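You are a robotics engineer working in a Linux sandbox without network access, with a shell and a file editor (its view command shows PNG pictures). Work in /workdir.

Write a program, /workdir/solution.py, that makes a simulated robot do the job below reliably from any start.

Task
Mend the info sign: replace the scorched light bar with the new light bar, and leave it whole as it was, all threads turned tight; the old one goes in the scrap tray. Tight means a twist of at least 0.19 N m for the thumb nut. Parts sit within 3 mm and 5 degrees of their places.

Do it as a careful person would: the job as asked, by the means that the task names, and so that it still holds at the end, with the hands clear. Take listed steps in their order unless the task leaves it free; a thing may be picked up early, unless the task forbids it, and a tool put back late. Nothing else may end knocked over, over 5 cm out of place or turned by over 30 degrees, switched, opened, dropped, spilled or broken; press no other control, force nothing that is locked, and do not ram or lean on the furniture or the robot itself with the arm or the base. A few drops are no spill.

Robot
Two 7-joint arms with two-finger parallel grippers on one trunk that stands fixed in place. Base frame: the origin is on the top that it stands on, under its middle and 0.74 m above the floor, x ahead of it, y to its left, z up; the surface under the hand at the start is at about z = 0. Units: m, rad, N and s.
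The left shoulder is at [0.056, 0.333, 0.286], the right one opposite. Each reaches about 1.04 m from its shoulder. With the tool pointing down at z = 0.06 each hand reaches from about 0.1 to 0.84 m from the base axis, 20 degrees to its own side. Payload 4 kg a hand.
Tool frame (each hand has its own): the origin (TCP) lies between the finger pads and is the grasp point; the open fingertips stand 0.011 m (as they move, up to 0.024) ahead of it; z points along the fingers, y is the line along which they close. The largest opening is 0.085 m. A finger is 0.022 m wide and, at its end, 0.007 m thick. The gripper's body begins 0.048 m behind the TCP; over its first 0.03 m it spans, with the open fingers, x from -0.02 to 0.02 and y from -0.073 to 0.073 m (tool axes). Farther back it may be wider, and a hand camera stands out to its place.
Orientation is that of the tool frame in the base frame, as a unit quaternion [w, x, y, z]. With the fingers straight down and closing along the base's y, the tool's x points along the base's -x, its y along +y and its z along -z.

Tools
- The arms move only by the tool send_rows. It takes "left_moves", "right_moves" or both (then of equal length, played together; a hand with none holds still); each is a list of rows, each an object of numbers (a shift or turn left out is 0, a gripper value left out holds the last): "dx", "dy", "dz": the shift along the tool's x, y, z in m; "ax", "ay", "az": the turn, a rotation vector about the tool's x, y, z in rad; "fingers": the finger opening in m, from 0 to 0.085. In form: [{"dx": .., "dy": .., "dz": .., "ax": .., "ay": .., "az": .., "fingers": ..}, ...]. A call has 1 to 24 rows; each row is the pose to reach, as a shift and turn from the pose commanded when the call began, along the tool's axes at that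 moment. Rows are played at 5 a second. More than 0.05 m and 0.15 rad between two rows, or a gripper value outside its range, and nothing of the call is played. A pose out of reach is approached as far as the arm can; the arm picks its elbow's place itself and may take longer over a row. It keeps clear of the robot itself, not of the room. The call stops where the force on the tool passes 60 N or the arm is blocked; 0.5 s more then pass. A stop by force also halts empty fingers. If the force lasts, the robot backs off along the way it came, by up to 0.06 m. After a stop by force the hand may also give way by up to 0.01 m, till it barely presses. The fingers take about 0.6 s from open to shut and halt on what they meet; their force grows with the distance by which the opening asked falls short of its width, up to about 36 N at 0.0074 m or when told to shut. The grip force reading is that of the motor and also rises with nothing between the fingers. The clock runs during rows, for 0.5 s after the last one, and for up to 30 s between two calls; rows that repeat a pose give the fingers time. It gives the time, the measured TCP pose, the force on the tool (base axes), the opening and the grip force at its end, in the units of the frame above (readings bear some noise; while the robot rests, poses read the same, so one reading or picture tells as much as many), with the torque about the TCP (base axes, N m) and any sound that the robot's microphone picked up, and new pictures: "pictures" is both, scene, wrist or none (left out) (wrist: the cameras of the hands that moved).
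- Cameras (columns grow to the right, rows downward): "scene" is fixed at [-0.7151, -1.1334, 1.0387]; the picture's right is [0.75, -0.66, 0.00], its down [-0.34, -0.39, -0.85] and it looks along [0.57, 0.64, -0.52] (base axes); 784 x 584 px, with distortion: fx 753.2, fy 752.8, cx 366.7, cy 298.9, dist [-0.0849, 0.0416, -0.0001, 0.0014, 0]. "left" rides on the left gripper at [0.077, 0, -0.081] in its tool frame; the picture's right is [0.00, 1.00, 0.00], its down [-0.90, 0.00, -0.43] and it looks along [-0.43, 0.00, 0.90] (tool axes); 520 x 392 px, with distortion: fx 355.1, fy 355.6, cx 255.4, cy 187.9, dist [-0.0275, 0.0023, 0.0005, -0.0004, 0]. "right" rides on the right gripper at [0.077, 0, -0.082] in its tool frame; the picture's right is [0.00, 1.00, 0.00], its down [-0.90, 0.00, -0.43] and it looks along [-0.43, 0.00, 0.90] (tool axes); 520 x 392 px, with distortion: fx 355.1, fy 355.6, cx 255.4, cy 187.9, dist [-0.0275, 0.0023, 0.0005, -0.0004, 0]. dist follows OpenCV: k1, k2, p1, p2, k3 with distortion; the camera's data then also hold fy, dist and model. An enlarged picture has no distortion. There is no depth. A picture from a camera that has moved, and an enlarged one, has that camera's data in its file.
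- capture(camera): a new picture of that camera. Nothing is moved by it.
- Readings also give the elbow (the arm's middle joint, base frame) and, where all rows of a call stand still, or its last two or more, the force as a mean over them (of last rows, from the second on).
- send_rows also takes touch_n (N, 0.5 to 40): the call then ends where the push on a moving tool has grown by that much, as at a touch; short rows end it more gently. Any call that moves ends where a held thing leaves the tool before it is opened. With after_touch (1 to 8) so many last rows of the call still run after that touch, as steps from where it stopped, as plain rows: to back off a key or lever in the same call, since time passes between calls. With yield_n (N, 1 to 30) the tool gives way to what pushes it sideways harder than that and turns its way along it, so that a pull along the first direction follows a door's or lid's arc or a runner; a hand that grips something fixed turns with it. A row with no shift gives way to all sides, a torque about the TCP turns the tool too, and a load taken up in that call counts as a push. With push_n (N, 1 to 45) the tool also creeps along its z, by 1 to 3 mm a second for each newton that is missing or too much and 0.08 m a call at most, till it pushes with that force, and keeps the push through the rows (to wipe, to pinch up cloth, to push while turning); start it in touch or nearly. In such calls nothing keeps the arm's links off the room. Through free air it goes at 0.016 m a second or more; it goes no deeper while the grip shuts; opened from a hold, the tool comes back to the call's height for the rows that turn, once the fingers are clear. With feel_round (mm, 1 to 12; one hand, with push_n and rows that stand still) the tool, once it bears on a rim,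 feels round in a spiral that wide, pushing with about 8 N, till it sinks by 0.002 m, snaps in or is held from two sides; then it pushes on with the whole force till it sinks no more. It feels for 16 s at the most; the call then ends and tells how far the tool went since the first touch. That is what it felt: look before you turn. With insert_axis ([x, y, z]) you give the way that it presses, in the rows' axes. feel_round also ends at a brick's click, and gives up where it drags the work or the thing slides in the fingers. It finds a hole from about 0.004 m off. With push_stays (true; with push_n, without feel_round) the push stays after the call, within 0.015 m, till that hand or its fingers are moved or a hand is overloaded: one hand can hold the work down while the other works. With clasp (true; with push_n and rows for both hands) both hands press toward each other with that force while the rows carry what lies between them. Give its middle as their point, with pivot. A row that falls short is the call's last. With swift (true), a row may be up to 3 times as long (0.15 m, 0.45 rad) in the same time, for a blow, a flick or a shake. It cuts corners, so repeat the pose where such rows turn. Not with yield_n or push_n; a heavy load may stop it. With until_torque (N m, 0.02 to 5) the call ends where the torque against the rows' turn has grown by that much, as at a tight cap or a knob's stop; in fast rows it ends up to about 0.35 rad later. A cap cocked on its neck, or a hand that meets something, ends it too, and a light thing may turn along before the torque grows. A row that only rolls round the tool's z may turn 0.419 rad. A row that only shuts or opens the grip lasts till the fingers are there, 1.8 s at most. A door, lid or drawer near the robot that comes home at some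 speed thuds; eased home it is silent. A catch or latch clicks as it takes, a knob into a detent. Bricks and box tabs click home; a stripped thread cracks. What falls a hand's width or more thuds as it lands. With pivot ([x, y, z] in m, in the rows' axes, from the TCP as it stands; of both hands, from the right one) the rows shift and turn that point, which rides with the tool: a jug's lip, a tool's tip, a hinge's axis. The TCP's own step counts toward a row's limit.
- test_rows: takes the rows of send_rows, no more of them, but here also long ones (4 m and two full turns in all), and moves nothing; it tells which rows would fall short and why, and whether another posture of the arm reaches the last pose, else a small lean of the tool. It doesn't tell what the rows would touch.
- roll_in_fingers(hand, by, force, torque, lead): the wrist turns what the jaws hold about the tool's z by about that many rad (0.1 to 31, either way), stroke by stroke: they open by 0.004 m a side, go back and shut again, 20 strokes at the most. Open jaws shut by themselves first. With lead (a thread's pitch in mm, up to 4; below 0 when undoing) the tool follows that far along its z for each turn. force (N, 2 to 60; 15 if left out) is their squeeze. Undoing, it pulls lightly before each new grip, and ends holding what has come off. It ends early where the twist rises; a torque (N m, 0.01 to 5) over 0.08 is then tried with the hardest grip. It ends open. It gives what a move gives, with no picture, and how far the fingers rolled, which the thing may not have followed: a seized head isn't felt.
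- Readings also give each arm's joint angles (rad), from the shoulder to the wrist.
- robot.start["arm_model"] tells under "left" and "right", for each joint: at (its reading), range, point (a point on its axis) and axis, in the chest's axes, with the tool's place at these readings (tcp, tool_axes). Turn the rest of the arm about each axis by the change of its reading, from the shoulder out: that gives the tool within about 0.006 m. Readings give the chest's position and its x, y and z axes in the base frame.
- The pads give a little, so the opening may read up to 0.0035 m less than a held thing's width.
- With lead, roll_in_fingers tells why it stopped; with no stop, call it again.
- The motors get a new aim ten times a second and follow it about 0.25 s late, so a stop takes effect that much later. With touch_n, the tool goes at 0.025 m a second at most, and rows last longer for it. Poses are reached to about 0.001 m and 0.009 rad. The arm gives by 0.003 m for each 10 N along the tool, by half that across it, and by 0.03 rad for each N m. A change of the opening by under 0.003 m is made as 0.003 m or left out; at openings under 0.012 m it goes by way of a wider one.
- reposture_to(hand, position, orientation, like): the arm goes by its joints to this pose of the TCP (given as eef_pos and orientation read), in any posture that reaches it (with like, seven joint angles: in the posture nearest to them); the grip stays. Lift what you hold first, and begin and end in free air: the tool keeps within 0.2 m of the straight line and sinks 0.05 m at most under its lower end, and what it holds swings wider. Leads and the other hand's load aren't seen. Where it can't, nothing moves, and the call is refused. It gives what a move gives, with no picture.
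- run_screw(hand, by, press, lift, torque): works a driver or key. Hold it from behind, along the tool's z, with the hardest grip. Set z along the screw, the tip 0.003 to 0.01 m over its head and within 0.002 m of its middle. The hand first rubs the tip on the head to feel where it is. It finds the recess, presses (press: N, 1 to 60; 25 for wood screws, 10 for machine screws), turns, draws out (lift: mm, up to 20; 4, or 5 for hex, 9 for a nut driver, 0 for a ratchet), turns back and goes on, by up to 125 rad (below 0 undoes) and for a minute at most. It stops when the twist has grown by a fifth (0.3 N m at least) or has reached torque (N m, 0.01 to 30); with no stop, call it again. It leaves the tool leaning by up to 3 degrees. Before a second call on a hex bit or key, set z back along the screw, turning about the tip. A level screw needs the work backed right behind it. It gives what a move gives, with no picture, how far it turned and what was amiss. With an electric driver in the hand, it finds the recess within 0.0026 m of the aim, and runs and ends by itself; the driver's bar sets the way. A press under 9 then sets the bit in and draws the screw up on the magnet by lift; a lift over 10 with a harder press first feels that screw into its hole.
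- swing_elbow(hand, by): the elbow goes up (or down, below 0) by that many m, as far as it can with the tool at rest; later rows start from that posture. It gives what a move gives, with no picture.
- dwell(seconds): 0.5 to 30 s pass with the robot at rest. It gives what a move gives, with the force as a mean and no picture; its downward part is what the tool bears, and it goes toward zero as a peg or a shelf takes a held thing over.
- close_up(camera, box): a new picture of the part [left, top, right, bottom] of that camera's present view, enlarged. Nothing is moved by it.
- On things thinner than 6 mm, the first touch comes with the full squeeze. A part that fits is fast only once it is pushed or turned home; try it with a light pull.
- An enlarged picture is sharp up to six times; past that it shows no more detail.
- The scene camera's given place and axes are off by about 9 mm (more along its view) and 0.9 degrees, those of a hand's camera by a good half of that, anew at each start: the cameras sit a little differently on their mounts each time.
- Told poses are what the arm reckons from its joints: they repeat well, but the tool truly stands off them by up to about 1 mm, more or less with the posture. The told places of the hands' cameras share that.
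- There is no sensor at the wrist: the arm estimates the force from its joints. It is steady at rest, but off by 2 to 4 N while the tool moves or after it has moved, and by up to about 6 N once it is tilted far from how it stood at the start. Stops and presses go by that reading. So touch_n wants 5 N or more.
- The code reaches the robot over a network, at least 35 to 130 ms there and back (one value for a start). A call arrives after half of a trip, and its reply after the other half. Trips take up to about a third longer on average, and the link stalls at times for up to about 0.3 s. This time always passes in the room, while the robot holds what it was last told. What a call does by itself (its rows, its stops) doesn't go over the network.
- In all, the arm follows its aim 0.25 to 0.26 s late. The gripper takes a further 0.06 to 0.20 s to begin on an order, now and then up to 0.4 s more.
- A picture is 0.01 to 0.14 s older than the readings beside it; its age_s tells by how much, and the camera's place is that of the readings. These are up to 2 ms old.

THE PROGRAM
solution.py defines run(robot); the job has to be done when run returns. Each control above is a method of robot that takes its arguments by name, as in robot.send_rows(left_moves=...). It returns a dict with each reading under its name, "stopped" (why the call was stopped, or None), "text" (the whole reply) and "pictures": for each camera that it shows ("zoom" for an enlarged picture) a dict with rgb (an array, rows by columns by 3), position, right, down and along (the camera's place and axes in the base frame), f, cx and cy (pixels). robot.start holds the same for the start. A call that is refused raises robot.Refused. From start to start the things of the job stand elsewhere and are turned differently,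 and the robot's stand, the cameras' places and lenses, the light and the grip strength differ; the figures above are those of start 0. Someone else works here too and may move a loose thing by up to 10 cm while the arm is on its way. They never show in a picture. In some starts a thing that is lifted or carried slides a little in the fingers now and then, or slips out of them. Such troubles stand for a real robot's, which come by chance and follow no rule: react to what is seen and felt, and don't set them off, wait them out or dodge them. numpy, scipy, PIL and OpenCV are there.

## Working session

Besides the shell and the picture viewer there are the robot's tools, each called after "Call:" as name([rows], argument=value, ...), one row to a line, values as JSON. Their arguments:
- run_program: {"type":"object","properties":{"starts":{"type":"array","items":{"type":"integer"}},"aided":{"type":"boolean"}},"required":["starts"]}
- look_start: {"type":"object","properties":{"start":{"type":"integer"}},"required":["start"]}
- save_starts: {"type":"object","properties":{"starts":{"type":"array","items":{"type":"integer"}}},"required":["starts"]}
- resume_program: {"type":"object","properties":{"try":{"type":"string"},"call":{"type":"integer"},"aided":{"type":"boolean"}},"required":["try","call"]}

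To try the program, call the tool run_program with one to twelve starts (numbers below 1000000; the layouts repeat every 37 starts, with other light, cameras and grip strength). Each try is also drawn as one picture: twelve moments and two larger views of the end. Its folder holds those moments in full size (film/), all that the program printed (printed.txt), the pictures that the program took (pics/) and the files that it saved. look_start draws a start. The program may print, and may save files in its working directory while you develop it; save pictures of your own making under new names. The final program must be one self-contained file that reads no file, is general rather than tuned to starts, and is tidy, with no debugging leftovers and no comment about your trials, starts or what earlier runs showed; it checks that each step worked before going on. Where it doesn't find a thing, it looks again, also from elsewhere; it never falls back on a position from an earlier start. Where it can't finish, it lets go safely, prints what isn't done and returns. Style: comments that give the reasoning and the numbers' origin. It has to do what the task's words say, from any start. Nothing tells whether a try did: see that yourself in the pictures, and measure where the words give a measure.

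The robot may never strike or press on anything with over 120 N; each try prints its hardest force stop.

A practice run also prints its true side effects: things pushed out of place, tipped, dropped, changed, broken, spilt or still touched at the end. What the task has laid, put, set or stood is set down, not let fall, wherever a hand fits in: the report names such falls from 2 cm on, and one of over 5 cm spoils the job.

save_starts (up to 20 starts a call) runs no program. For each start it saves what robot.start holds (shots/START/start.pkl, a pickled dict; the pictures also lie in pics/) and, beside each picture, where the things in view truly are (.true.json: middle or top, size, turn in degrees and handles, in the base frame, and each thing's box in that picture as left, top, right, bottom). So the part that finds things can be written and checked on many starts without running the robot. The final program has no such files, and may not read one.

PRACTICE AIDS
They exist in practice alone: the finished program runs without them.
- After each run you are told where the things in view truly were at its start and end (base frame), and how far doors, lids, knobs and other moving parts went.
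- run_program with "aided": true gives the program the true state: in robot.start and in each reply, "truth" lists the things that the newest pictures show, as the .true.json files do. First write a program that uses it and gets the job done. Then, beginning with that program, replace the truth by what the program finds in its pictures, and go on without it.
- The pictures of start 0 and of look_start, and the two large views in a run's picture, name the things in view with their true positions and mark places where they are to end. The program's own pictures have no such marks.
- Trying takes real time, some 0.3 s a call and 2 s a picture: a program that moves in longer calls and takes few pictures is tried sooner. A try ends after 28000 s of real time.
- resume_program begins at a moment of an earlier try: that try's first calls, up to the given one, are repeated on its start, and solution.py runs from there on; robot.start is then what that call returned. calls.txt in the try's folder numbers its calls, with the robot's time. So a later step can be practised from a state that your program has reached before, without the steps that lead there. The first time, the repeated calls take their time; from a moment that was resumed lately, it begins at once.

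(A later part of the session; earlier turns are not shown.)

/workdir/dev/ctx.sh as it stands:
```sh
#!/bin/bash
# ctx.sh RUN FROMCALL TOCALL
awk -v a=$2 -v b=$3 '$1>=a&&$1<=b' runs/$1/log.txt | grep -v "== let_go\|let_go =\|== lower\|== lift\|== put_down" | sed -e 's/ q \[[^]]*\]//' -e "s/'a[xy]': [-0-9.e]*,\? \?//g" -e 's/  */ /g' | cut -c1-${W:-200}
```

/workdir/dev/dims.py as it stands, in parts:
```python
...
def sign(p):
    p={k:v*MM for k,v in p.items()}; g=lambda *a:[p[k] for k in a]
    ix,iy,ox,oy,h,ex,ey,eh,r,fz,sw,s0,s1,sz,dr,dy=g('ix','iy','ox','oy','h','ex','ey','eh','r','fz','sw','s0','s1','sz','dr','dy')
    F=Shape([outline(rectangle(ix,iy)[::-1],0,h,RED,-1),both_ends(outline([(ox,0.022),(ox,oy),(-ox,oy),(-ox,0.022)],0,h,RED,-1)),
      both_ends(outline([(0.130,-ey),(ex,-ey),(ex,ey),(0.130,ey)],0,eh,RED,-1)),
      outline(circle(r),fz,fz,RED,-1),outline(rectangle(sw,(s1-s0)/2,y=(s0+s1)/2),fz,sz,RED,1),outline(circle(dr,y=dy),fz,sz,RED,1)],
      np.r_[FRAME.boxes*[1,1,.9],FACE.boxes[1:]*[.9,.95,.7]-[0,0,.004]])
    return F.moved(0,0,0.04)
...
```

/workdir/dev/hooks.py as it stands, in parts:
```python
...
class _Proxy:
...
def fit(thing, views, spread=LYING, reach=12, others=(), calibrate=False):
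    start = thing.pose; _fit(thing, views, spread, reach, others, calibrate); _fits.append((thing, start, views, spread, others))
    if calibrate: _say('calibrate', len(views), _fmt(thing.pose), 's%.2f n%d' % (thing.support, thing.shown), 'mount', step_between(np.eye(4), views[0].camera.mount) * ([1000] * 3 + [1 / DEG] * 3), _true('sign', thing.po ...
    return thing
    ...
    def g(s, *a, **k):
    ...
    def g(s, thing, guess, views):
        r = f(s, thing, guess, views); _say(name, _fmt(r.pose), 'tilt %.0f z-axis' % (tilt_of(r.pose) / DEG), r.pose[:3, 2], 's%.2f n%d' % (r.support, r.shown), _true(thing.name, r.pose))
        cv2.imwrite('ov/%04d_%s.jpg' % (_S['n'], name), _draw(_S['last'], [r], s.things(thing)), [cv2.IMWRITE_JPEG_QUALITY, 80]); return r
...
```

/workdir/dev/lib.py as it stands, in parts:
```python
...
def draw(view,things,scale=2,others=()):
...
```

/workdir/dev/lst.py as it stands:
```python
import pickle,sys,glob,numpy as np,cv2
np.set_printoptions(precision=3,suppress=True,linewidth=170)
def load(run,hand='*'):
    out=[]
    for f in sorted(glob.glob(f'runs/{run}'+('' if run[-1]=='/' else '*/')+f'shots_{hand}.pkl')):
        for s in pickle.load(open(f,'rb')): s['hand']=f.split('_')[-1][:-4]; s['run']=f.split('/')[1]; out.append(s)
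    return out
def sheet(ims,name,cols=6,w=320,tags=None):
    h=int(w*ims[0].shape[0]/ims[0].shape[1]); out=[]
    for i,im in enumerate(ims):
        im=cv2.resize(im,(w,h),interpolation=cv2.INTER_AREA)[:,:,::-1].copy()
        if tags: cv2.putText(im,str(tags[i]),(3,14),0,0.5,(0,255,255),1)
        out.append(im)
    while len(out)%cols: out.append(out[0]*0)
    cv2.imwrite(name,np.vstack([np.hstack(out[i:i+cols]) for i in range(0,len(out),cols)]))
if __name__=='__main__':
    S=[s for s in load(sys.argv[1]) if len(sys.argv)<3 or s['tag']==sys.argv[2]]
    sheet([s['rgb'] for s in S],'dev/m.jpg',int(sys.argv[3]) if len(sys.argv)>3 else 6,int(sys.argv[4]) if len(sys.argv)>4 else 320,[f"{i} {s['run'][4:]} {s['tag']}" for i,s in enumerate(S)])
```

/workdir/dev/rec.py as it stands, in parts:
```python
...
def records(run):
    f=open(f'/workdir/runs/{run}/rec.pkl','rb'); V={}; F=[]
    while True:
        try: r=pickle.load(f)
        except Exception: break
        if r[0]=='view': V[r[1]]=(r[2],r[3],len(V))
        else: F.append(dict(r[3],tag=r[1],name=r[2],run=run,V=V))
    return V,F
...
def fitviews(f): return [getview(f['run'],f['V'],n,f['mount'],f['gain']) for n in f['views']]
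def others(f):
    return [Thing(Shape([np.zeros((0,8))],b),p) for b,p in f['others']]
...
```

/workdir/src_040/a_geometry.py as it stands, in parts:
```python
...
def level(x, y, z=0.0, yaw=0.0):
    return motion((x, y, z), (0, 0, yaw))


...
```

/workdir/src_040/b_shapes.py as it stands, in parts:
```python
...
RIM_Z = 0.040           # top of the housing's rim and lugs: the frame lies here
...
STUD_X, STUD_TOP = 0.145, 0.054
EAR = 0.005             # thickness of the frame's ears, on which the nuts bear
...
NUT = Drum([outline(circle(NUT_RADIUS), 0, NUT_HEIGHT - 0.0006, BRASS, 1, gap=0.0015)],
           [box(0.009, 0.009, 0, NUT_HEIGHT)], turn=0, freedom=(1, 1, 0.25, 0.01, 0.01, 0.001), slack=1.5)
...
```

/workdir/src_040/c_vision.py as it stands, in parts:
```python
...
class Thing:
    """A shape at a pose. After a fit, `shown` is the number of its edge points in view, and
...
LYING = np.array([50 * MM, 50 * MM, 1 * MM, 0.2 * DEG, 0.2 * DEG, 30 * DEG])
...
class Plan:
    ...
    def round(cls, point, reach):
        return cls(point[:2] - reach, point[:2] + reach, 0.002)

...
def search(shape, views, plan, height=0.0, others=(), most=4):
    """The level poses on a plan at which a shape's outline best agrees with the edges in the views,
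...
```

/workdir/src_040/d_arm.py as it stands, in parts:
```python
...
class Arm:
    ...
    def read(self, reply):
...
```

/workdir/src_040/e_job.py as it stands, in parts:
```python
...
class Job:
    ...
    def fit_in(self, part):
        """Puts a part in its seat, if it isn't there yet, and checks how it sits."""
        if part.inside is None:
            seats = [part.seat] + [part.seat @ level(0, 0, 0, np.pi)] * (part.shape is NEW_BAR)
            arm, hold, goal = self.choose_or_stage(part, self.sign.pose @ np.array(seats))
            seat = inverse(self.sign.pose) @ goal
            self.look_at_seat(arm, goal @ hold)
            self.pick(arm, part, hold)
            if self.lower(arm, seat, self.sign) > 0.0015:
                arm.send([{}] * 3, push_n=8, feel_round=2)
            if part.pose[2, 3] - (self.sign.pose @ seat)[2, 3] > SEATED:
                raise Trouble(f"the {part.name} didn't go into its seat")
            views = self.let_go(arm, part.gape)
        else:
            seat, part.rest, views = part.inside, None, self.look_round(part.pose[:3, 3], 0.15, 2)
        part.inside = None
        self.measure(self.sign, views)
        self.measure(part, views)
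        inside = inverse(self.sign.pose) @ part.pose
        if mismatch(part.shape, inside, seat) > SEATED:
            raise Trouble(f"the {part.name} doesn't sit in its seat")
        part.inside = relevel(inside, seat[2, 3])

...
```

```bash
cd /workdir; grep -v ' send \| repo \| swin \|== let_go\|let_go =\|== lift\|== lower\|choose\|top_bri' runs/040_start13/log.txt | grep -B3 -A9 "TROUBLE" | cut -c1-210
```

```text
 170  453.1 check_hold frame (295.3 170.0 40.3 | 0.02 -0.00 -125.95) d [-0.1  -0.44 -0.04  0.02  0.03 -0.06] s0.86 n71 fits 1 TRUE [296. 169.] z40 y-126.0 t0
 171  454.7 == put_down left 
 175  460.8 check_hold frame (299.0 532.4 84.3 | 0.07 0.16 -0.47) d [ 0.2   2.   -0.34 -0.12  0.03 -0.24] s0.97 n68 fits 1 TRUE [299. 532.] z84 y-1.0 t0
 176  462.0 TROUBLE the frame slipped out of the fingers
 179  465.1 == find frame
 185  482.2 == identify frame   
 185  482.2 guesses (299.2 531.7 0.2 | 0.09 -0.02 179.88) s0.98 n1257 (280.7 375.2 -5.4 | -3.71 0.43 -179.94) s0.36 n1145 (63.5 623.6 1.5 | -2.07 0.70 179.23) s0.35 n864 (190.2 784.5 -4.8 | -1.70 -0.31 -0.03) s
 189  502.6 close frame (299.0 531.7 -0.0 | 0.08 -0.03 179.91) d [ 0.19 -0.04 -0.23 -0.01 -0.01  0.02] s0.96 n819 fits 1 TRUE [299. 531.] z0 y0.0 t0
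 189  502.6 == take_out frame
 189  502.6 #### step 5 cpu 21
 189  502.6 == take_out face
 189  502.6 == close_in left face 
 192  507.6 measure sign (295.8 169.9 0.2 | -0.06 -0.07 -125.87) d [-0.27  0.05  0.21 -0.06 -0.07 -0.02] s1.00 n306 fits 1 TRUE [296. 169.] z0 y-126.0 t0
--
 248  586.1 measure sign (295.4 169.5 0.2 | -0.10 -0.02 -125.87) d [ 0.15 -0.02  0.25 -0.1  -0.02  0.02] s0.85 n806 fits 1 TRUE [296. 169.] z0 y-126.0 t0
 248  586.1 == close_in left new bar 
 251  591.9 measure new bar (196.8 -231.3 0.2 | 0.00 -0.02 103.93) d [ 0.88  0.04  0.24  0.   -0.02 -0.17] s0.98 n129 fits 3 TRUE [ 197. -233.] z0 y104.0 t0
 253  593.0 TROUBLE the new bar isn't where it was
 253  593.0 measure new bar (196.8 -231.3 0.2 | 0.00 -0.02 103.93) d [ 0.    0.    0.24  0.   -0.02  0.  ] s0.50 n254 fits 3 TRUE [ 152. -233.] z0 y103.0 t0
 253  593.0 == find new bar
 264  618.7 == identify new bar   
 264  618.7 guesses (139.9 -232.6 -1.3 | 0.08 0.04 103.06) s1.00 n387 (129.9 -189.6 -1.4 | 0.05 0.05 103.03) s0.74 n387 (144.5 -214.5 13.8 | 0.01 0.64 103.03) s0.58 n387 bare(121.4 -152.6 -3.1 | 0.09 0.06 102.9
 269  642.0 close new bar (140.1 -231.9 0.1 | 0.03 0.12 103.11) d [ 0.61 -0.36  1.36 -0.04  0.09  0.05] s1.00 n129 fits 3 TRUE [ 141. -233.] z0 y103.0 t0
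 269  642.0 recognise_bar (140.1 -231.9 0.1 | 0.03 0.12 103.11) tilt 0 z-axis [0. 0. 1.] s1.00 n129 TRUE [ 141. -233.] z0 y103.0 t0
 269  642.0 == fit_in new bar
 271  646.0 measure sign (295.5 170.1 -0.0 | -0.08 -0.09 -125.93) d [-0.49 -0.27 -0.   -0.08 -0.09 -0.06] s0.90 n270 fits 1 TRUE [296. 169.] z0 y-126.0 t0
 273  647.1 measure sign (295.7 170.2 0.1 | -0.01 -0.18 -125.87) d [-0.21  0.08  0.13 -0.01 -0.18  0.07] s0.86 n439 fits 1 TRUE [296. 169.] z0 y-126.0 t0
 273  647.1 == close_in left new bar 
 275  648.1 REFUSED reposture_to it found no way there; nothing moved {'hand': 'left', 'position': [0.13557220866351558, -0.21238320004132324, 0.12801433420828273], 'orientation': [0.000888455120547528, 0.78319
 275  648.1 TROUBLE the left arm couldn't go its way
 275  648.1 == fit_in new bar
 275  648.1 == close_in right new bar 
 281  664.1 measure new bar (140.5 -232.3 -0.2 | 0.00 -0.00 102.98) d [-0.45 -0.33 -0.16 -0.   -0.   -0.13] s0.98 n129 fits 3 TRUE [ 141. -233.] z0 y103.0 t0
 283  665.3 measure new bar (140.7 -232.3 -0.2 | -0.00 0.01 102.94) d [-0.08 -0.12 -0.23 -0.    0.01 -0.04] s0.90 n258 fits 3 TRUE [ 141. -233.] z0 y103.0 t0
 287  670.0 check_hold new bar (144.2 -248.8 -5.5 | 0.00 1.62 103.04) d [-2.13  0.3  -2.   -0.    1.61  0.1 ] s0.84 n115 fits 129 TRUE [ 141. -233.] z0 y103.0 t0
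 288  673.8 == put_down right 
 291  678.5 check_hold new bar (481.0 -368.7 83.1 | -0.14 -2.02 60.00) d [ 1.97 -0.   -1.58 -0.   -2.04 -0.01] s0.83 n115 fits 3 TRUE [ 488. -357.] z83 y60.0 t4
 293  682.2 check_hold new bar (480.0 -369.2 11.5 | 0.08 -0.56 60.18) d [ 0.54  0.44  0.16 -0.   -0.31  0.16] s0.82 n119 fits 3 TRUE [ 487. -358.] z14 y60.0 t2
 294  684.9 TROUBLE the new bar found nothing to stand on
 294  684.9 == park_load right
 294  684.9 == put_down right 
 297  687.3 check_hold new bar (460.1 -370.4 86.2 | -0.16 0.82 60.15) d [ 0.04  0.02  1.27 -0.    1.12 -0.08] s0.79 n119 fits 3 TRUE [ 467. -359.] z90 y60.0 t1
 299  691.2 check_hold new bar (459.8 -369.0 12.4 | 0.17 0.38 59.65) d [ 0.75 -0.09  0.16 -0.   -0.04  0.05] s0.79 n119 fits 3 TRUE [ 467. -358.] z15 y59.0 t1
 300  694.4    lower = -0.0045
 306  698.7 measure new bar (466.1 -359.3 -0.7 | -0.00 0.21 59.37) d [-9.72 -0.13 -0.7   0.    0.21 -0.2 ] s1.00 n258 fits 3 TRUE [ 467. -359.] z0 y59.0 t0
 306  698.7 == fit_in new bar
 308  702.2 measure sign (296.8 169.1 -0.0 | -0.05 -0.09 -125.92) d [ 0.22  1.58 -0.04 -0.05 -0.09 -0.05] s0.89 n440 fits 1 TRUE [296. 169.] z0 y-126.0 t0
 310  703.3 measure sign (296.7 169.0 -0.2 | -0.05 -0.09 -125.90) d [ 0.15 -0.04 -0.18 -0.05 -0.09  0.02] s0.88 n800 fits 1 TRUE [296. 169.] z0 y-126.0 t0
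--
 477 1009.1 measure thumb nut (480.8 350.6 -0.0 | -0.00 -0.00 134.73) d [-0.32 -0.72 -0.   -0.   -0.    0.  ] s1.00 n55 fits 1 TRUE [481. 350.] z0 y-91.0 t0
 479 1010.2 measure thumb nut (480.2 350.7 -0.0 | -0.00 -0.00 134.73) d [ 0.48  0.42 -0.05 -0.   -0.    0.  ] s0.99 n110 fits 1 TRUE [481. 350.] z0 y-91.0 t0
 483 1014.6 check_hold thumb nut (479.7 351.4 -0.1 | -0.00 -0.00 134.73) d [ 0.8  -0.18 -0.03 -0.   -0.   -0.  ] s1.00 n30 fits 1 TRUE [480. 350.] z0 y-90.0 t0
 485 1017.2 TROUBLE the thumb nut slipped out of the fingers
 487 1019.6 == find thumb nut
 493 1031.7 == identify thumb nut   
 493 1031.7 guesses (498.1 337.9 4.4 | -0.00 0.00 0.00) s0.85 n165 (257.0 237.2 37.7 | 0.00 0.00 0.00) s0.35 n92 (646.3 161.0 -4.3 | -0.00 -0.00 0.00) s0.26 n165 (577.2 115.2 8.2 | 0.00 0.00 0.00) s0.25 n134
 501 1054.3 recognise_nut (504.9 333.2 12.6 | -57.29 0.00 52.13) tilt 89 z-axis [-0.79  0.61  0.01] s1.00 n110 TRUE [499. 337.] z-5 y-127.0 t90
 501 1054.3 == turn_nut thumb nut
 501 1054.3 == close_in left thumb nut 
 524 1092.4    lower = 0.0011
 530 1096.6 == find thumb nut
 536 1111.0 == identify thumb nut   
--
 547 1145.0 measure thumb nut (499.6 331.3 0.0 | 0.00 -0.00 0.00) d [ 0.35 -0.37  0.    0.   -0.    0.  ] s1.00 n55 fits 1 TRUE [500. 330.] z0 y-142.0 t0
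 549 1146.1 measure thumb nut (499.6 331.4 0.0 | 0.00 -0.00 0.00) d [ 0.02  0.18  0.01  0.   -0.   -0.  ] s1.00 n110 fits 1 TRUE [500. 330.] z0 y-142.0 t0
 553 1150.3 check_hold thumb nut (498.6 332.1 -0.1 | -0.00 -0.00 0.00) d [-1.07  0.71 -0.07 -0.   -0.    0.  ] s1.00 n34 fits 1 TRUE [499. 331.] z0 y-142.0 t1
 555 1152.9 TROUBLE the thumb nut slipped out of the fingers
 557 1155.5 == find thumb nut
 563 1167.5 == identify thumb nut   
 563 1167.5 guesses (515.2 290.7 2.2 | -0.00 -0.00 0.00) s0.93 n165 (282.1 197.3 40.4 | 0.00 -0.00 -0.00) s0.60 n62 (570.6 133.6 14.1 | 0.00 0.00 -0.00) s0.25 n165 (633.1 167.2 12.8 | 0.00 -0.00 0.00) s0.24 n16
 572 1190.4 recognise_nut (515.9 290.4 17.9 | -0.00 0.00 43.06) tilt 180 z-axis [ 0. -0. -1.] s1.00 n110 TRUE [517. 290.] z0 y-167.0 t180
 572 1190.4 == turn_nut thumb nut
 572 1190.4 == close_in left thumb nut 
 587 1210.1    lower = 0.0002
 593 1214.4 == find thumb nut
 600 1231.2 == identify thumb nut   
```

```bash
cd /workdir; cat dev/rec.py dev/ov.py; python - <<'E'
import sys,cv2; sys.path.insert(0,'dev')
from lst import sheet
import glob
fs=['040_start13/ov/0287_check*','040_start13/ov/0291_check*','040_start4/ov/0318_check*','040_start11/ov/0259_measure_sign*','040_start4/ov/0330_measure_sign*','040_start5/ov/0264_measure_sign*']
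sheet([cv2.imread(glob.glob('runs/'+f)[0])[:,:,::-1] for f in fs],'dev/m.jpg',2,780)
E
```

```text
from lib import *
import pickle
np.set_printoptions(precision=2,suppress=True,linewidth=200)
def records(run):
    f=open(f'/workdir/runs/{run}/rec.pkl','rb'); V={}; F=[]
    while True:
        try: r=pickle.load(f)
        except Exception: break
        if r[0]=='view': V[r[1]]=(r[2],r[3],len(V))
        else: F.append(dict(r[3],tag=r[1],name=r[2],run=run,V=V))
    return V,F
def getview(run,V,n,mount=None,gain=None):
    hand,d,k=V[n]; files=[f for f in sorted(glob.glob(f'/workdir/runs/{run}/pics/*.png')) if '/000_' not in f]; f=files[k-len(V)]; assert hand in f,(f,hand)
    cam=Camera()
    if mount is not None: cam.mount=mount; cam.gain=gain
    T=d['told']; pic=dict(rgb=cv2.imread(f)[:,:,::-1],right=T[:3,0],down=T[:3,1],along=T[:3,2],position=T[:3,3],f=d['focal'][0],fy=d['focal'][1],cx=d['centre'][0],cy=d['centre'][1],dist=d['dist'])
    v=View(pic,cam,d['tool'],d['opening']); v.truth=d['truth']; v.n=n; return v
def fitviews(f): return [getview(f['run'],f['V'],n,f['mount'],f['gain']) for n in f['views']]
def others(f):
    return [Thing(Shape([np.zeros((0,8))],b),p) for b,p in f['others']]
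import re
def cameras(run,V,upto):
    "mounts (from the log) and gains (from the first survey) as they were at call upto"
    out={}; hand=None
    for l in open(f'/workdir/runs/{run}/log.txt'):
        m=re.match(r' *(\d+) ',l)
        if not m or int(m[1])>upto: break
        if '== calibrate' in l: hand=l.split()[4]
        if 'mount [' in l: x=np.array(l.split('mount [')[1].split(']')[0].split(),float); out[hand]=motion(x[:3]*MM,x[3:]*DEG)
    for hand in out:
        vs=[getview(run,V,n) for n in list(V)[:8] if V[n][0]==hand]; cam=Camera(); balance_colours(cam,vs); out[hand]=(out[hand],cam.gain)
    return out
"ov.py cols width glob..."
import sys,glob,cv2; sys.path.insert(0,'/workdir/dev'); from lst import sheet
F=[f for g in sys.argv[3:] for f in sorted(glob.glob('/workdir/runs/'+g))]
sheet([cv2.imread(f)[:,:,::-1] for f in F],'/workdir/dev/m.jpg',int(sys.argv[1]),int(sys.argv[2]),[f.split('/')[3].replace('start','')+' '+f.split('/')[-1][:-4] for f in F]); print(len(F))
```

View /workdir/dev/m.jpg

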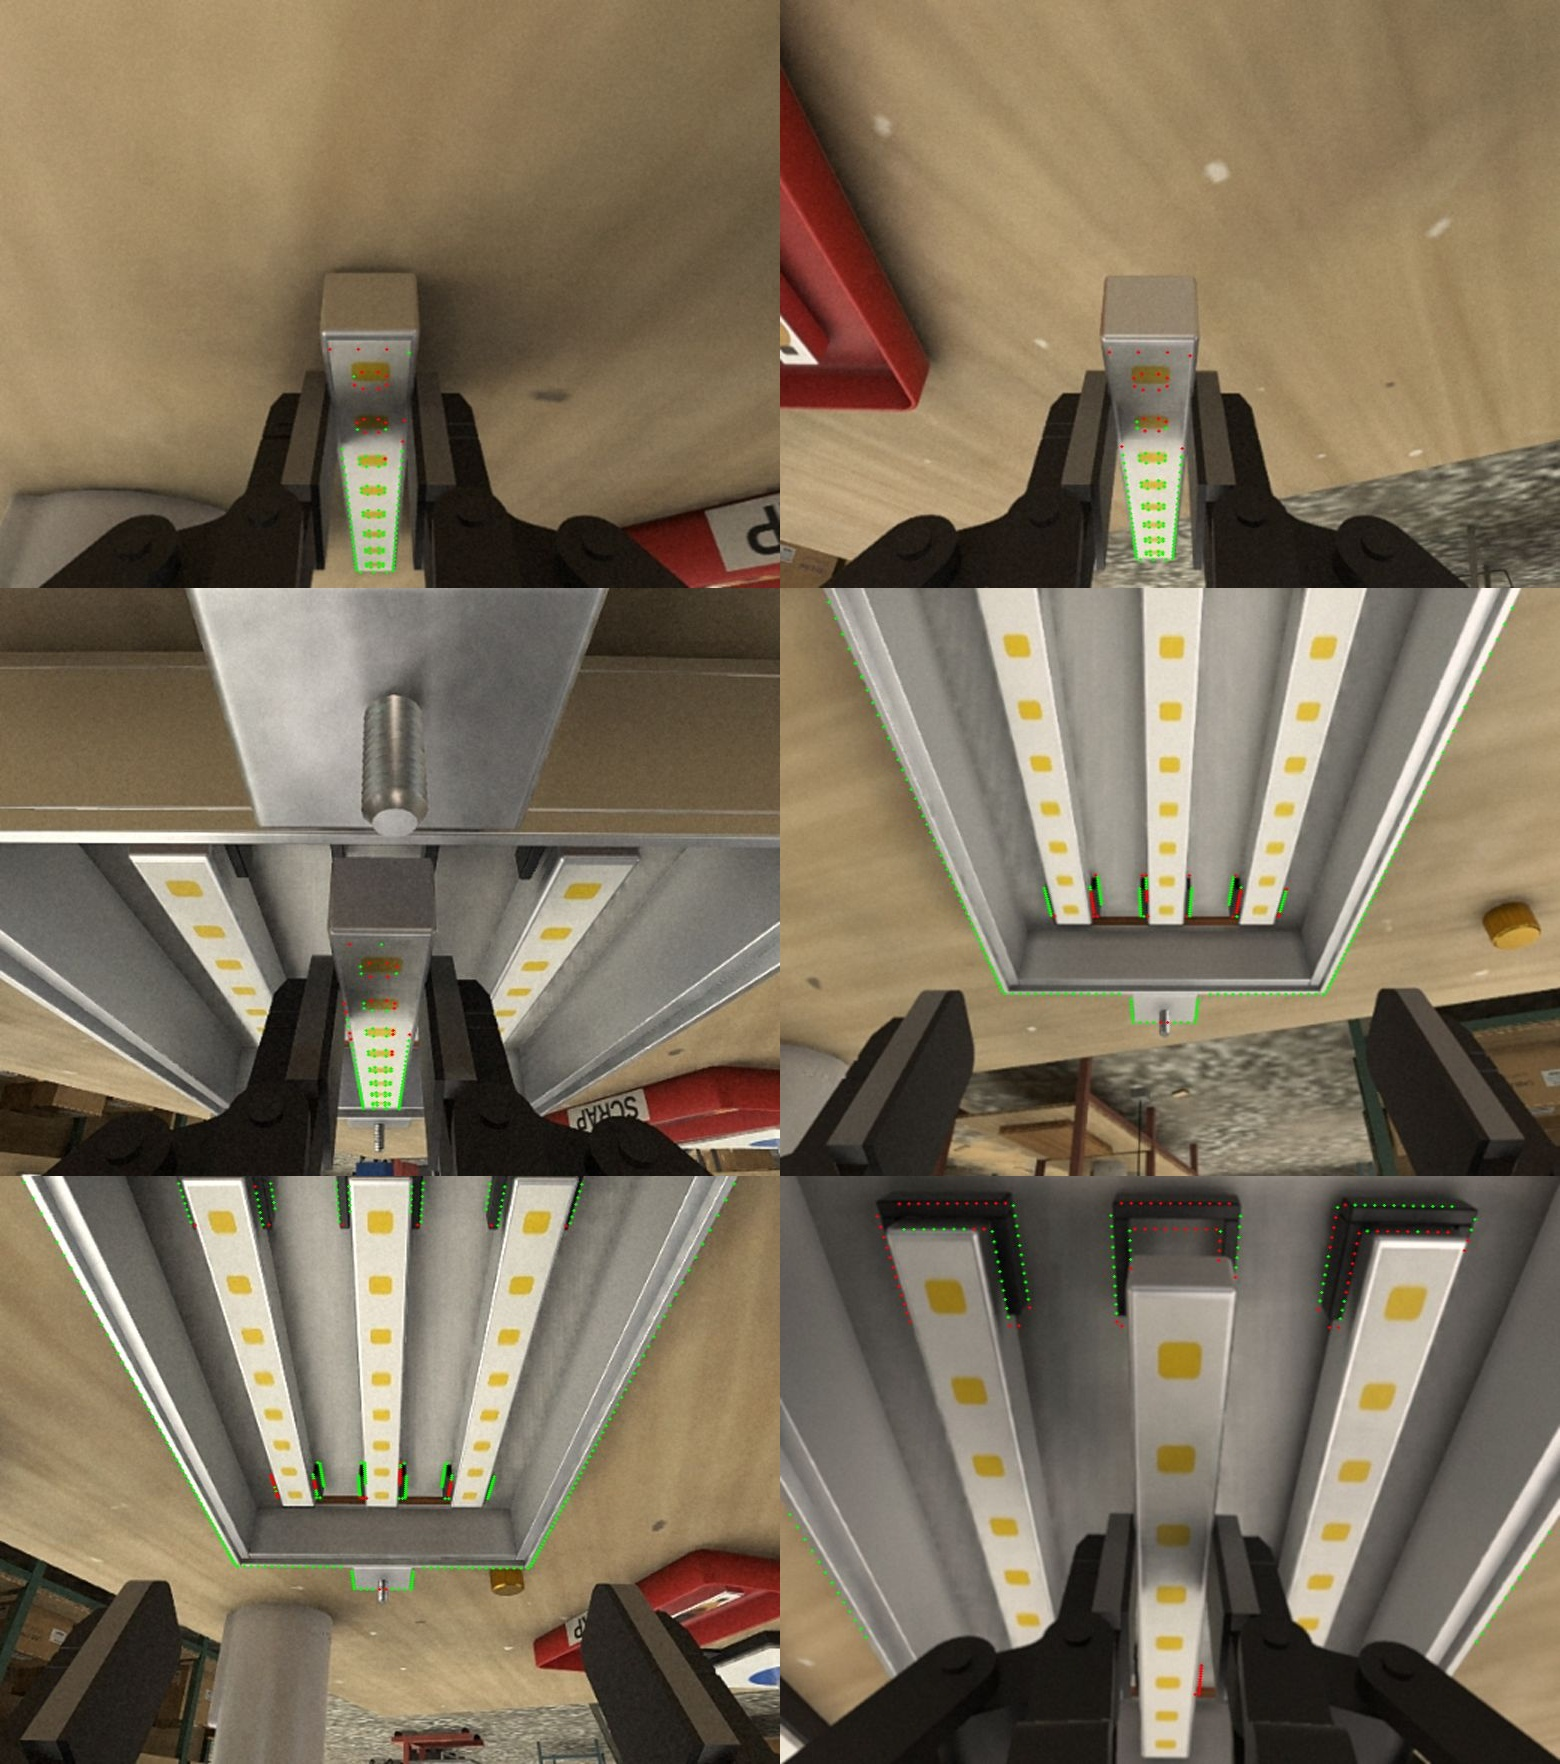

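```bash
cd /workdir; cat > dev/st.py <<'E'
"st.py RUN : placement statistics"
import sys,glob,re,numpy as np,collections
D=collections.defaultdict(list)
for run in sys.argv[1:]:
  for f in sorted(glob.glob(f'/workdir/runs/{run}_*/log.txt')):
    st=f.split('start')[1].split('/')[0]; cur=None; L=open(f).read().split('\n')
    for i,l in enumerate(L):
        m=re.search(r'== (fit_in|start_thread) (?:left |right )?([a-z ]+?) *$',l)
        if m: cur=m[2]
        if '== put_down' in l or '== turn_' in l: cur=None
        m=re.search(r' lower = ([-\d.e]+)',l)
        if m and cur:
            x='%s:%.1f'%(st,float(m[1])*1000)
            if 'feel_round' in L[i+1]: x+=' feel'+re.search(r'first touch: (\[[^]]*\])',L[i+1]+'first touch: []')[1].replace('0.00','.').replace(' ','')
            D[cur].append(x)
for k,v in D.items(): print(k,'|',' '.join(v))
E
python dev/st.py 040; cat > dev/t27.py <<'E'
from rec import *
import collections
D=collections.defaultdict(list)
for run in [g.split('/')[-1] for g in sorted(glob.glob('runs/040_*'))]:
    V,F=records(run)
    for f in F:
        if f['name']!='sign' or f['tag']!='measure': continue
        hand,d,k=V[f['views'][-1]]; T=[t for t in d['truth'] if t['name']=='sign housing']
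        if not T: continue
        e=f['pose'][:3,:3].T@(f['pose'][:3,3]-np.r_[T[0]['centre'][:2],0]); s=np.sign(f['pose'][:3,0]@d['tool'][:3,0]); al=abs(f['pose'][:3,0]@d['tool'][:3,0])>0.9
        D[len(f['edges']),bool(al),len(f['views']),d['opening']<0.08,round(d['tool'][2,3]/0.02)*20].append([e[0]*s*1000,e[1]*s*1000,e[2]*1000,f['support'],f['seen']])
print('edges along views load z')
for k in sorted(D):
    a=np.array(D[k])
    if len(a)>2: print(k,len(a),a.mean(0),a.std(0)[:3],'min s %.2f'%a[:,3].min())
E
python dev/t27.py
```

```text
new bar | 1:2.1 feel[-.01,.04,-.06] 11:-0.2 11:0.2 13:0.7 17:0.9 2:0.1 21:0.2 4:3.1 feel[-.57,-0.0139,-.33] 5:0.3 6:-0.4 8:-0.0
face | 1:0.2 11:0.1 13:0.4 17:1.7 feel[.11,.18,-.07] 2:0.1 21:-0.3 5:0.1 6:0.0 8:-0.5
frame | 1:4.9 feel[-.04,-.18,-.41] 1:0.1 11:2.1 feel[-.01,.03,-.04] 11:0.2 13:-0.3 17:-1.3 17:-0.9 2:-0.3 21:13.1 feel[.02,.02,-0.0112] 5:2.8 feel[.05,-.03,-.08] 6:6.1 feel[.09,.19,-.7] 8:-1.3
thumb nut | 1:10.6 feel[.24,.1,-.31] 1:7.2 11:7.7 feel[-.2,.21,0.0] 11:8.2 feel[-.1,0.0,.02] 11:6.1 11:6.0 13:6.2 13:6.0 17:9.4 feel[-.12,-.06,-.3] 17:6.1 2:6.0 2:6.3 21:5.9 21:8.8 feel[-.18,-.09,-.29] 5:8.5 feel[.01,-.08,-.23] 5:6.4 6:8.9 feel[.04,-.19,-.3] 6:8.7 feel[.01,-.05,-.24] 8:9.2 feel[.14,-.04,-.3] 8:9.1 feel[-.36,.07,-.29] 8:9.1 feel[-.21,.06,-.28] 8:9.2 feel[-.13,-.05,-.28] 8:9.0 feel[-.24,.07,-.29]
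edges along views load z
(396, False, 1, False, 160) 11 [ -0.13   0.21   0.19   1.   306.55] [0.76 0.65 0.15] min s 0.99
(396, True, 1, False, 160) 12 [  0.33   0.27   0.3    0.97 256.83] [0.87 0.8  0.43] min s 0.79
(396, True, 1, True, 100) 5 [ 0.68  0.4  -0.16  0.98 54.8 ] [0.54 0.4  0.51] min s 0.96
(396, True, 1, True, 120) 8 [ 0.18 -0.07 -0.1   0.93 63.38] [0.93 0.69 0.59] min s 0.87
(396, True, 2, False, 100) 12 [  0.28   0.25   0.26   0.97 406.92] [0.88 0.78 0.37] min s 0.92
(396, True, 2, False, 160) 10 [  0.14   0.09  -0.1    0.97 201.6 ] [0.76 0.74 0.4 ] min s 0.94
(580, False, 1, False, 180) 23 [ -0.09  -0.01  -0.08   0.96 245.3 ] [0.72 0.77 0.21] min s 0.89
(580, False, 1, True, 100) 19 [  0.5    0.21  -0.03   0.95 116.26] [0.75 0.87 0.33] min s 0.84
(580, False, 1, True, 120) 19 [  0.59   0.2    0.07   0.94 145.21] [0.64 0.93 0.28] min s 0.78
(580, False, 2, False, 180) 17 [  0.19   0.05  -0.13   0.92 318.06] [0.7  1.02 0.42] min s 0.81
(580, True, 1, False, 160) 11 [  0.04  -0.09  -0.09   0.97 354.64] [0.84 0.65 0.32] min s 0.93
(580, True, 1, False, 180) 4 [ -0.86  -0.31   0.16   0.99 197.  ] [0.64 0.42 0.12] min s 0.98
(580, True, 1, True, 100) 4 [-0.12 -0.42 -0.07  0.95 94.  ] [0.73 0.93 0.14] min s 0.93
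(580, True, 1, True, 120) 4 [ -0.13  -0.42  -0.     0.92 103.  ] [0.7  0.76 0.22] min s 0.80
(580, True, 2, False, 180) 4 [  0.33   0.09   0.16   0.97 537.75] [0.68 0.59 0.25] min s 0.95
(650, False, 1, False, 160) 9 [  0.14  -0.05   0.27   0.87 440.67] [0.69 0.68 0.35] min s 0.84
(650, False, 1, False, 220) 8 [  0.29   0.31   1.01   0.79 497.25] [0.46 0.44 0.51] min s 0.72
(650, False, 2, False, 100) 9 [  0.25   0.43   0.17   0.82 736.33] [0.64 0.5  0.29] min s 0.77
(650, False, 2, False, 140) 9 [  0.35  -0.14   0.18   0.8  769.44] [0.81 0.64 0.42] min s 0.72
(650, False, 2, False, 160) 13 [ -0.02   0.07   0.12   0.94 377.38] [0.63 0.7  0.35] min s 0.73
(650, True, 1, False, 140) 29 [  0.27  -0.16   0.04   0.89 415.07] [0.7  0.75 0.28] min s 0.83
(650, True, 1, False, 220) 3 [ -0.03   0.29   0.84   0.82 536.33] [0.52 0.62 0.06] min s 0.81
(650, True, 1, True, 60) 11 [  0.11  -0.2   -0.17   0.74 188.27] [0.76 0.71 0.28] min s 0.53
(650, True, 1, True, 120) 12 [  0.02  -0.16   0.1    0.91 222.17] [0.85 0.84 0.4 ] min s 0.86
(650, True, 2, False, 60) 9 [  0.33   0.12   0.01   0.84 753.33] [0.57 0.78 0.22] min s 0.79
(650, True, 2, False, 80) 9 [  0.13  -0.45   0.05   0.84 771.22] [0.77 0.8  0.17] min s 0.79
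(650, True, 2, False, 140) 14 [  0.45  -0.08   0.06   0.8  733.57] [0.73 0.73 0.49] min s 0.71
```

```bash
cd /workdir; W=250 dev/ctx.sh 040_start8 400 412 | cut -c1-200; W=250 dev/ctx.sh 040_start8 428 448 | grep -v twist; grep -A3 '== identify thumb' runs/040_start8/log.txt | grep guesses | cut -c1-200;  grep 'recognise_nut' runs/040_start8/log.txt; cat > dev/t28.py <<'E'
from rec import *
run='040_start8'; V,F=records(run); ims=[]
fs=[f for f in F if f['name']=='sign' and f['views'][-1] in (447,579)]
for f in fs:
    views=fitviews(f)
    for side in (1,-1):
        P=f['pose']@level(side*STUD_X,0,RIM_Z+EAR)
        if P[1,3]>-0.1:
            t=fit(Thing(NUT,P),views,LYING*(1,1,5,1,1,1),12,others(f)[:0]); print((t.pose-P)[:3,3]*1000,t.support,t.shown)
            ims+=[draw(v,[t]) for v in views]
sheet(ims,'dev/m.jpg',2,900)
E
python dev/t28.py
```

```text
 400 855.0 L send 2x{'dx': 0.0003, 'dy': 0.0001, 'dz': -0.0678} -> (319.9 88.7 118.6 | -0.08 -0.24 89.84) F [ 3. -0.6 -1.9] Tz 0.02 w 0.024 
 401 859.8 L repo -> (288.9 49.1 120.8 | -0.11 -0.02 161.70) F [ 2.9 -0.2 -2.3] Tz 0.06 w 0.024 
 402 864.5 L repo -> (251.0 13.4 123.6 | 0.05 0.36 -126.61) F [ 3.4 1.7 -2.1] Tz 0.11 w 0.024 
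 403 864.5 check_hold thumb nut (250.8 14.9 89.6 | 0.20 0.11 -36.57) d [-1.9 0.6 -0.16 0. 0. 0. ] s1.00 n29 fits 1 TRUE [252. 14.] z90 y98.0 t1
 403 864.5 measure sign (256.6 -132.0 -0.1 | 0.11 -0.14 -88.46) d [-0.09 0.89 -0.1 0.11 -0.14 -0.02] s0.96 n130 fits 1 TRUE [ 257. -133.] z0 y-88.0 t0
 404 866.4 L send 1x{'dx': -0.0004, 'dy': 0.0024, 'dz': 0.024, 'az': 0.0014} {'touch_n': 8} -> (251.9 11.8 99.2 | 0.31 -0.15 -126.61) F [ 2.9 1.8 -1.5] Tz 0.12 w 0.024 
 405 866.4 check_hold thumb nut (251.2 12.9 65.1 | -0.32 -0.15 -36.57) d [-0.36 -0.34 -0.04 -0. -0. 0. ] s0.97 n32 fits 1 TRUE [253. 12.] z65 y98.0 t1
 405 866.4 measure sign (256.4 -132.1 0.1 | 0.10 -0.12 -88.49) d [ 0.09 -0.23 0.1 0.1 -0.12 -0.03] s0.98 n119 fits 1 TRUE [ 257. -133.] z0 y-88.0 t0
 406 867.4 L send 1x{'dx': 0.0006, 'dy': 0.001, 'dz': 0.0033, 'az': 0.0019} -> (252.9 11.8 95.6 | 0.56 0.10 -127.13) F [ 1.9 1.4 -2.1] Tz 0.22 w 0.024 
 407 868.2 L send 1x{'dy': 0.0002, 'dz': 0.0017, 'az': -0.0071} -> (253.7 11.4 94.0 | 0.00 0.26 -126.61) F [ 2.7 0.9 -2.6] Tz -0.02 w 0.024 
 408 868.9 L send 1x{'dx': -0.0002, 'dy': -0.0006, 'dz': 0.0021, 'az': 0.0018} -> (252.7 11.8 92.0 | 0.67 0.05 -126.61) F [ 2.3 1.1 -2.1] Tz 0.08 w 0.024 
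 409 869.7 L send 1x{'dx': 0.0001, 'dy': 0.0004, 'dz': 0.0022, 'az': 0.0019} -> (254.0 11.3 89.7 | 0.00 0.26 -126.61) F [ 2.9 1.6 -1.5] Tz 0.17 w 0.024 
 410 871.1 L send 10x{'dx': -0.0001, 'dz': 0.0189} {'touch_n': 6} -> (253.9 11.3 87.9 | 0.00 0.26 -126.61) F [ 2.6 1.6 -0.7] Tz 0.17 w 0.024 STOP stopped in row 4 (left hand): the force on the tool ch
 410 871.1 lower = 0.0091
 411 879.8 L send 3x{} {'push_n': 5, 'feel_round': 3} -> (250.5 11.7 84.9 | 0.00 0.26 -126.41) F [ 3.2 0.4 -0.9] Tz 0.16 w 0.024 STOP stopped in row 3 (left hand): it sank and bears again, or is held 
 412 886.5 L send 10x{'az': 4.0} {'push_n': 6} -> (251.9 12.5 84.5 | 0.10 -0.35 4.36) F [3.9 3.1 5.6] Tz 0.18 w 0.024 
 428 948.6 L send 10x{'az': 4.0} {'until_torque': 0.4} -> (251.1 12.6 77.6 | -0.00 -0.11 3.78) F [-0.1 4.3 -2.3] Tz 0.03 w 0.0249 
 429 954.0 L send 13x{'az': -4.007, 'fingers': 0.0} -> (250.4 12.9 78.5 | -0.51 -0.25 -126.10) F [ 1.7 2.9 -1. ] Tz 0.08 w 0.0249 
 430 957.4 L send 10x{'az': 4.0, 'dz': 0.0002} {'until_torque': 0.4} -> (250.7 12.7 78.5 | 0.13 0.34 4.59) F [-1.5 4.4 1.9] Tz 0.09 w 0.0249 
 431 962.3 L send 13x{'az': -3.993, 'fingers': 0.0} -> (250.5 12.6 78.3 | -0.10 0.05 -126.66) F [ 0.9 0.7 -0.4] Tz 0.03 w 0.0243 
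 432 964.6 L send 10x{'az': 4.0} {'until_torque': 0.4} -> (251.0 12.3 79.1 | -0.07 -0.57 119.33) F [2.7 1.7 1.1] Tz -0.19 w 0.0243 STOP stopped in row 6 (left hand): the torque grew by the amount asked; the commanded pose is now the measured one 
 433 967.1 L send 7x{'az': -1.7903} -> (250.5 12.2 78.5 | -0.32 0.12 -137.44) F [ 2.9 0.8 -0.6] Tz 0.09 w 0.0372 
 434 968.3 L send 1x{'fingers': 0.0} -> (250.4 12.5 78.8 | -0.28 0.23 -137.55) F [ 3.8 -0.1 -0.2] Tz -0.02 w 0.0249 
 435 969.4 L send 3x{'az': 0.3} -> (252.0 13.3 79.1 | -0.47 -0.01 -154.12) F [3.4 1.5 1.5] Tz 0.54 w 0.0249 
 436 971.2 L send 4x{'az': -0.2798} -> (250.6 12.6 78.5 | -0.39 0.27 -138.67) F [ 2.2 1.1 -1.1] Tz 0.05 w 0.0372 
 437 972.4 L send 1x{'fingers': 0.0} -> (250.6 12.5 78.7 | -0.39 0.27 -138.67) F [ 2.2 0.6 -1.4] Tz 0.1 w 0.0249 
 438 973.6 L send 3x{'az': 0.3} -> (251.9 13.1 79.0 | -0.42 0.21 -155.51) F [3.4 3.1 1.1] Tz 0.54 w 0.0249 
 439 975.2 L send 4x{'az': -0.3041} -> (250.9 13.1 77.7 | -0.50 0.31 -138.63) F [2.6 1.4 0. ] Tz 0.04 w 0.0375 
 440 976.2 L send 1x{'fingers': 0.0} -> (251.2 12.9 77.9 | -0.50 0.31 -138.67) F [2.4 0.7 1.9] Tz 0.06 w 0.0249 
 441 977.4 L send 3x{'az': 0.3} -> (251.8 13.0 79.1 | -0.63 -0.21 -155.04) F [1.9 0.5 1.1] Tz 0.59 w 0.0249 
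 442 978.4 L send 1x{'fingers': 0.037} -> (250.5 13.1 78.0 | -0.63 -0.22 -156.10) F [ 1.7 1.2 -0.2] Tz 0.22 w 0.0372 
 443 979.3 L send 1x{'dx': -0.0001, 'dy': -0.0004, 'dz': -0.035} -> (250.4 12.5 113.5 | -0.52 -0.24 -156.10) F [ 0.9 -0.4 -1.3] Tz -0.14 w 0.0372 
 444 980.5 L send 1x{'fingers': 0.085} -> (250.4 12.5 113.3 | -0.52 -0.24 -155.63) F [ 0.9 -0.4 -1.3] Tz -0.06 w 0.0852 
 446 981.6 L send 2x{'dx': -0.0003, 'dy': -0.0006, 'dz': -0.065} -> (250.6 13.2 178.4 | -0.36 -0.04 -155.76) F [ 2.9 0. -1.8] Tz -0.05 w 0.0852 
 447 981.6 measure sign (255.9 -131.5 -0.1 | 0.16 -0.14 -88.48) d [-0.65 -0.49 -0.06 0.16 -0.14 0.01] s0.95 n376 fits 1 TRUE [ 257. -132.] z0 y-88.0 t0
 447 981.6 TROUBLE the nut doesn't bear on the frame
 447 981.6 == find thumb nut
 448 984.2 L swin {'by': 0.3} -> (250.6 12.7 178.7 | -0.36 -0.04 -155.87) F [ 3. -0.1 -3.1] Tz -0.05 w 0.0852 TEXT ['left hand out of reach, approached as far as the arm can: row 1']
 454 1000.5 guesses (249.5 12.7 46.6 | 0.00 -0.00 0.00) s0.99 n165 (188.9 -163.5 43.1 | -0.00 0.00 0.00) s0.33 n132 (184.4 -149.3 42.9 | 0.00 0.00 0.00) s0.31 n123 (466.0 -117.2 -7.4 | -0.00 0.00 -0.0
 593 1343.2 guesses (248.1 14.0 47.7 | 0.00 -0.00 0.00) s0.97 n165 (474.2 -142.9 -7.0 | -0.00 0.00 -0.00) s0.24 n110 (480.4 -161.6 -7.0 | -0.00 0.00 -0.00) s0.23 n110 (485.5 -177.4 -7.2 | -0.00 0.00 -
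 727 1674.4 guesses (247.0 15.2 48.0 | 0.00 -0.00 0.00) s0.98 n165 (182.6 -100.4 40.2 | -0.00 -0.00 -0.00) s0.27 n126 (476.5 -149.5 -6.6 | -0.00 0.00 -0.00) s0.23 n110 (481.3 -164.1 -7.1 | -0.00 0.00 
 468 1038.1 recognise_nut (249.3 12.9 45.4 | -0.00 -0.00 -0.00) tilt 0 z-axis [-0.  0.  1.] s0.99 n110 TRUE [251.  13.] z45 y77.0 t0
 607 1380.8 recognise_nut (247.5 13.9 45.6 | -0.00 -0.00 0.00) tilt 0 z-axis [-0.  0.  1.] s0.97 n110 TRUE [249.  14.] z45 y-168.0 t0
 741 1710.2 recognise_nut (246.9 14.7 45.5 | -0.00 0.00 -0.00) tilt 0 z-axis [0. 0. 1.] s0.99 n110 TRUE [248.  15.] z45 y14.0 t0
[-2.16 -0.52  0.72] 0.9727272727272728 110
[-2.25 -0.59  0.75] 1.0 110
```

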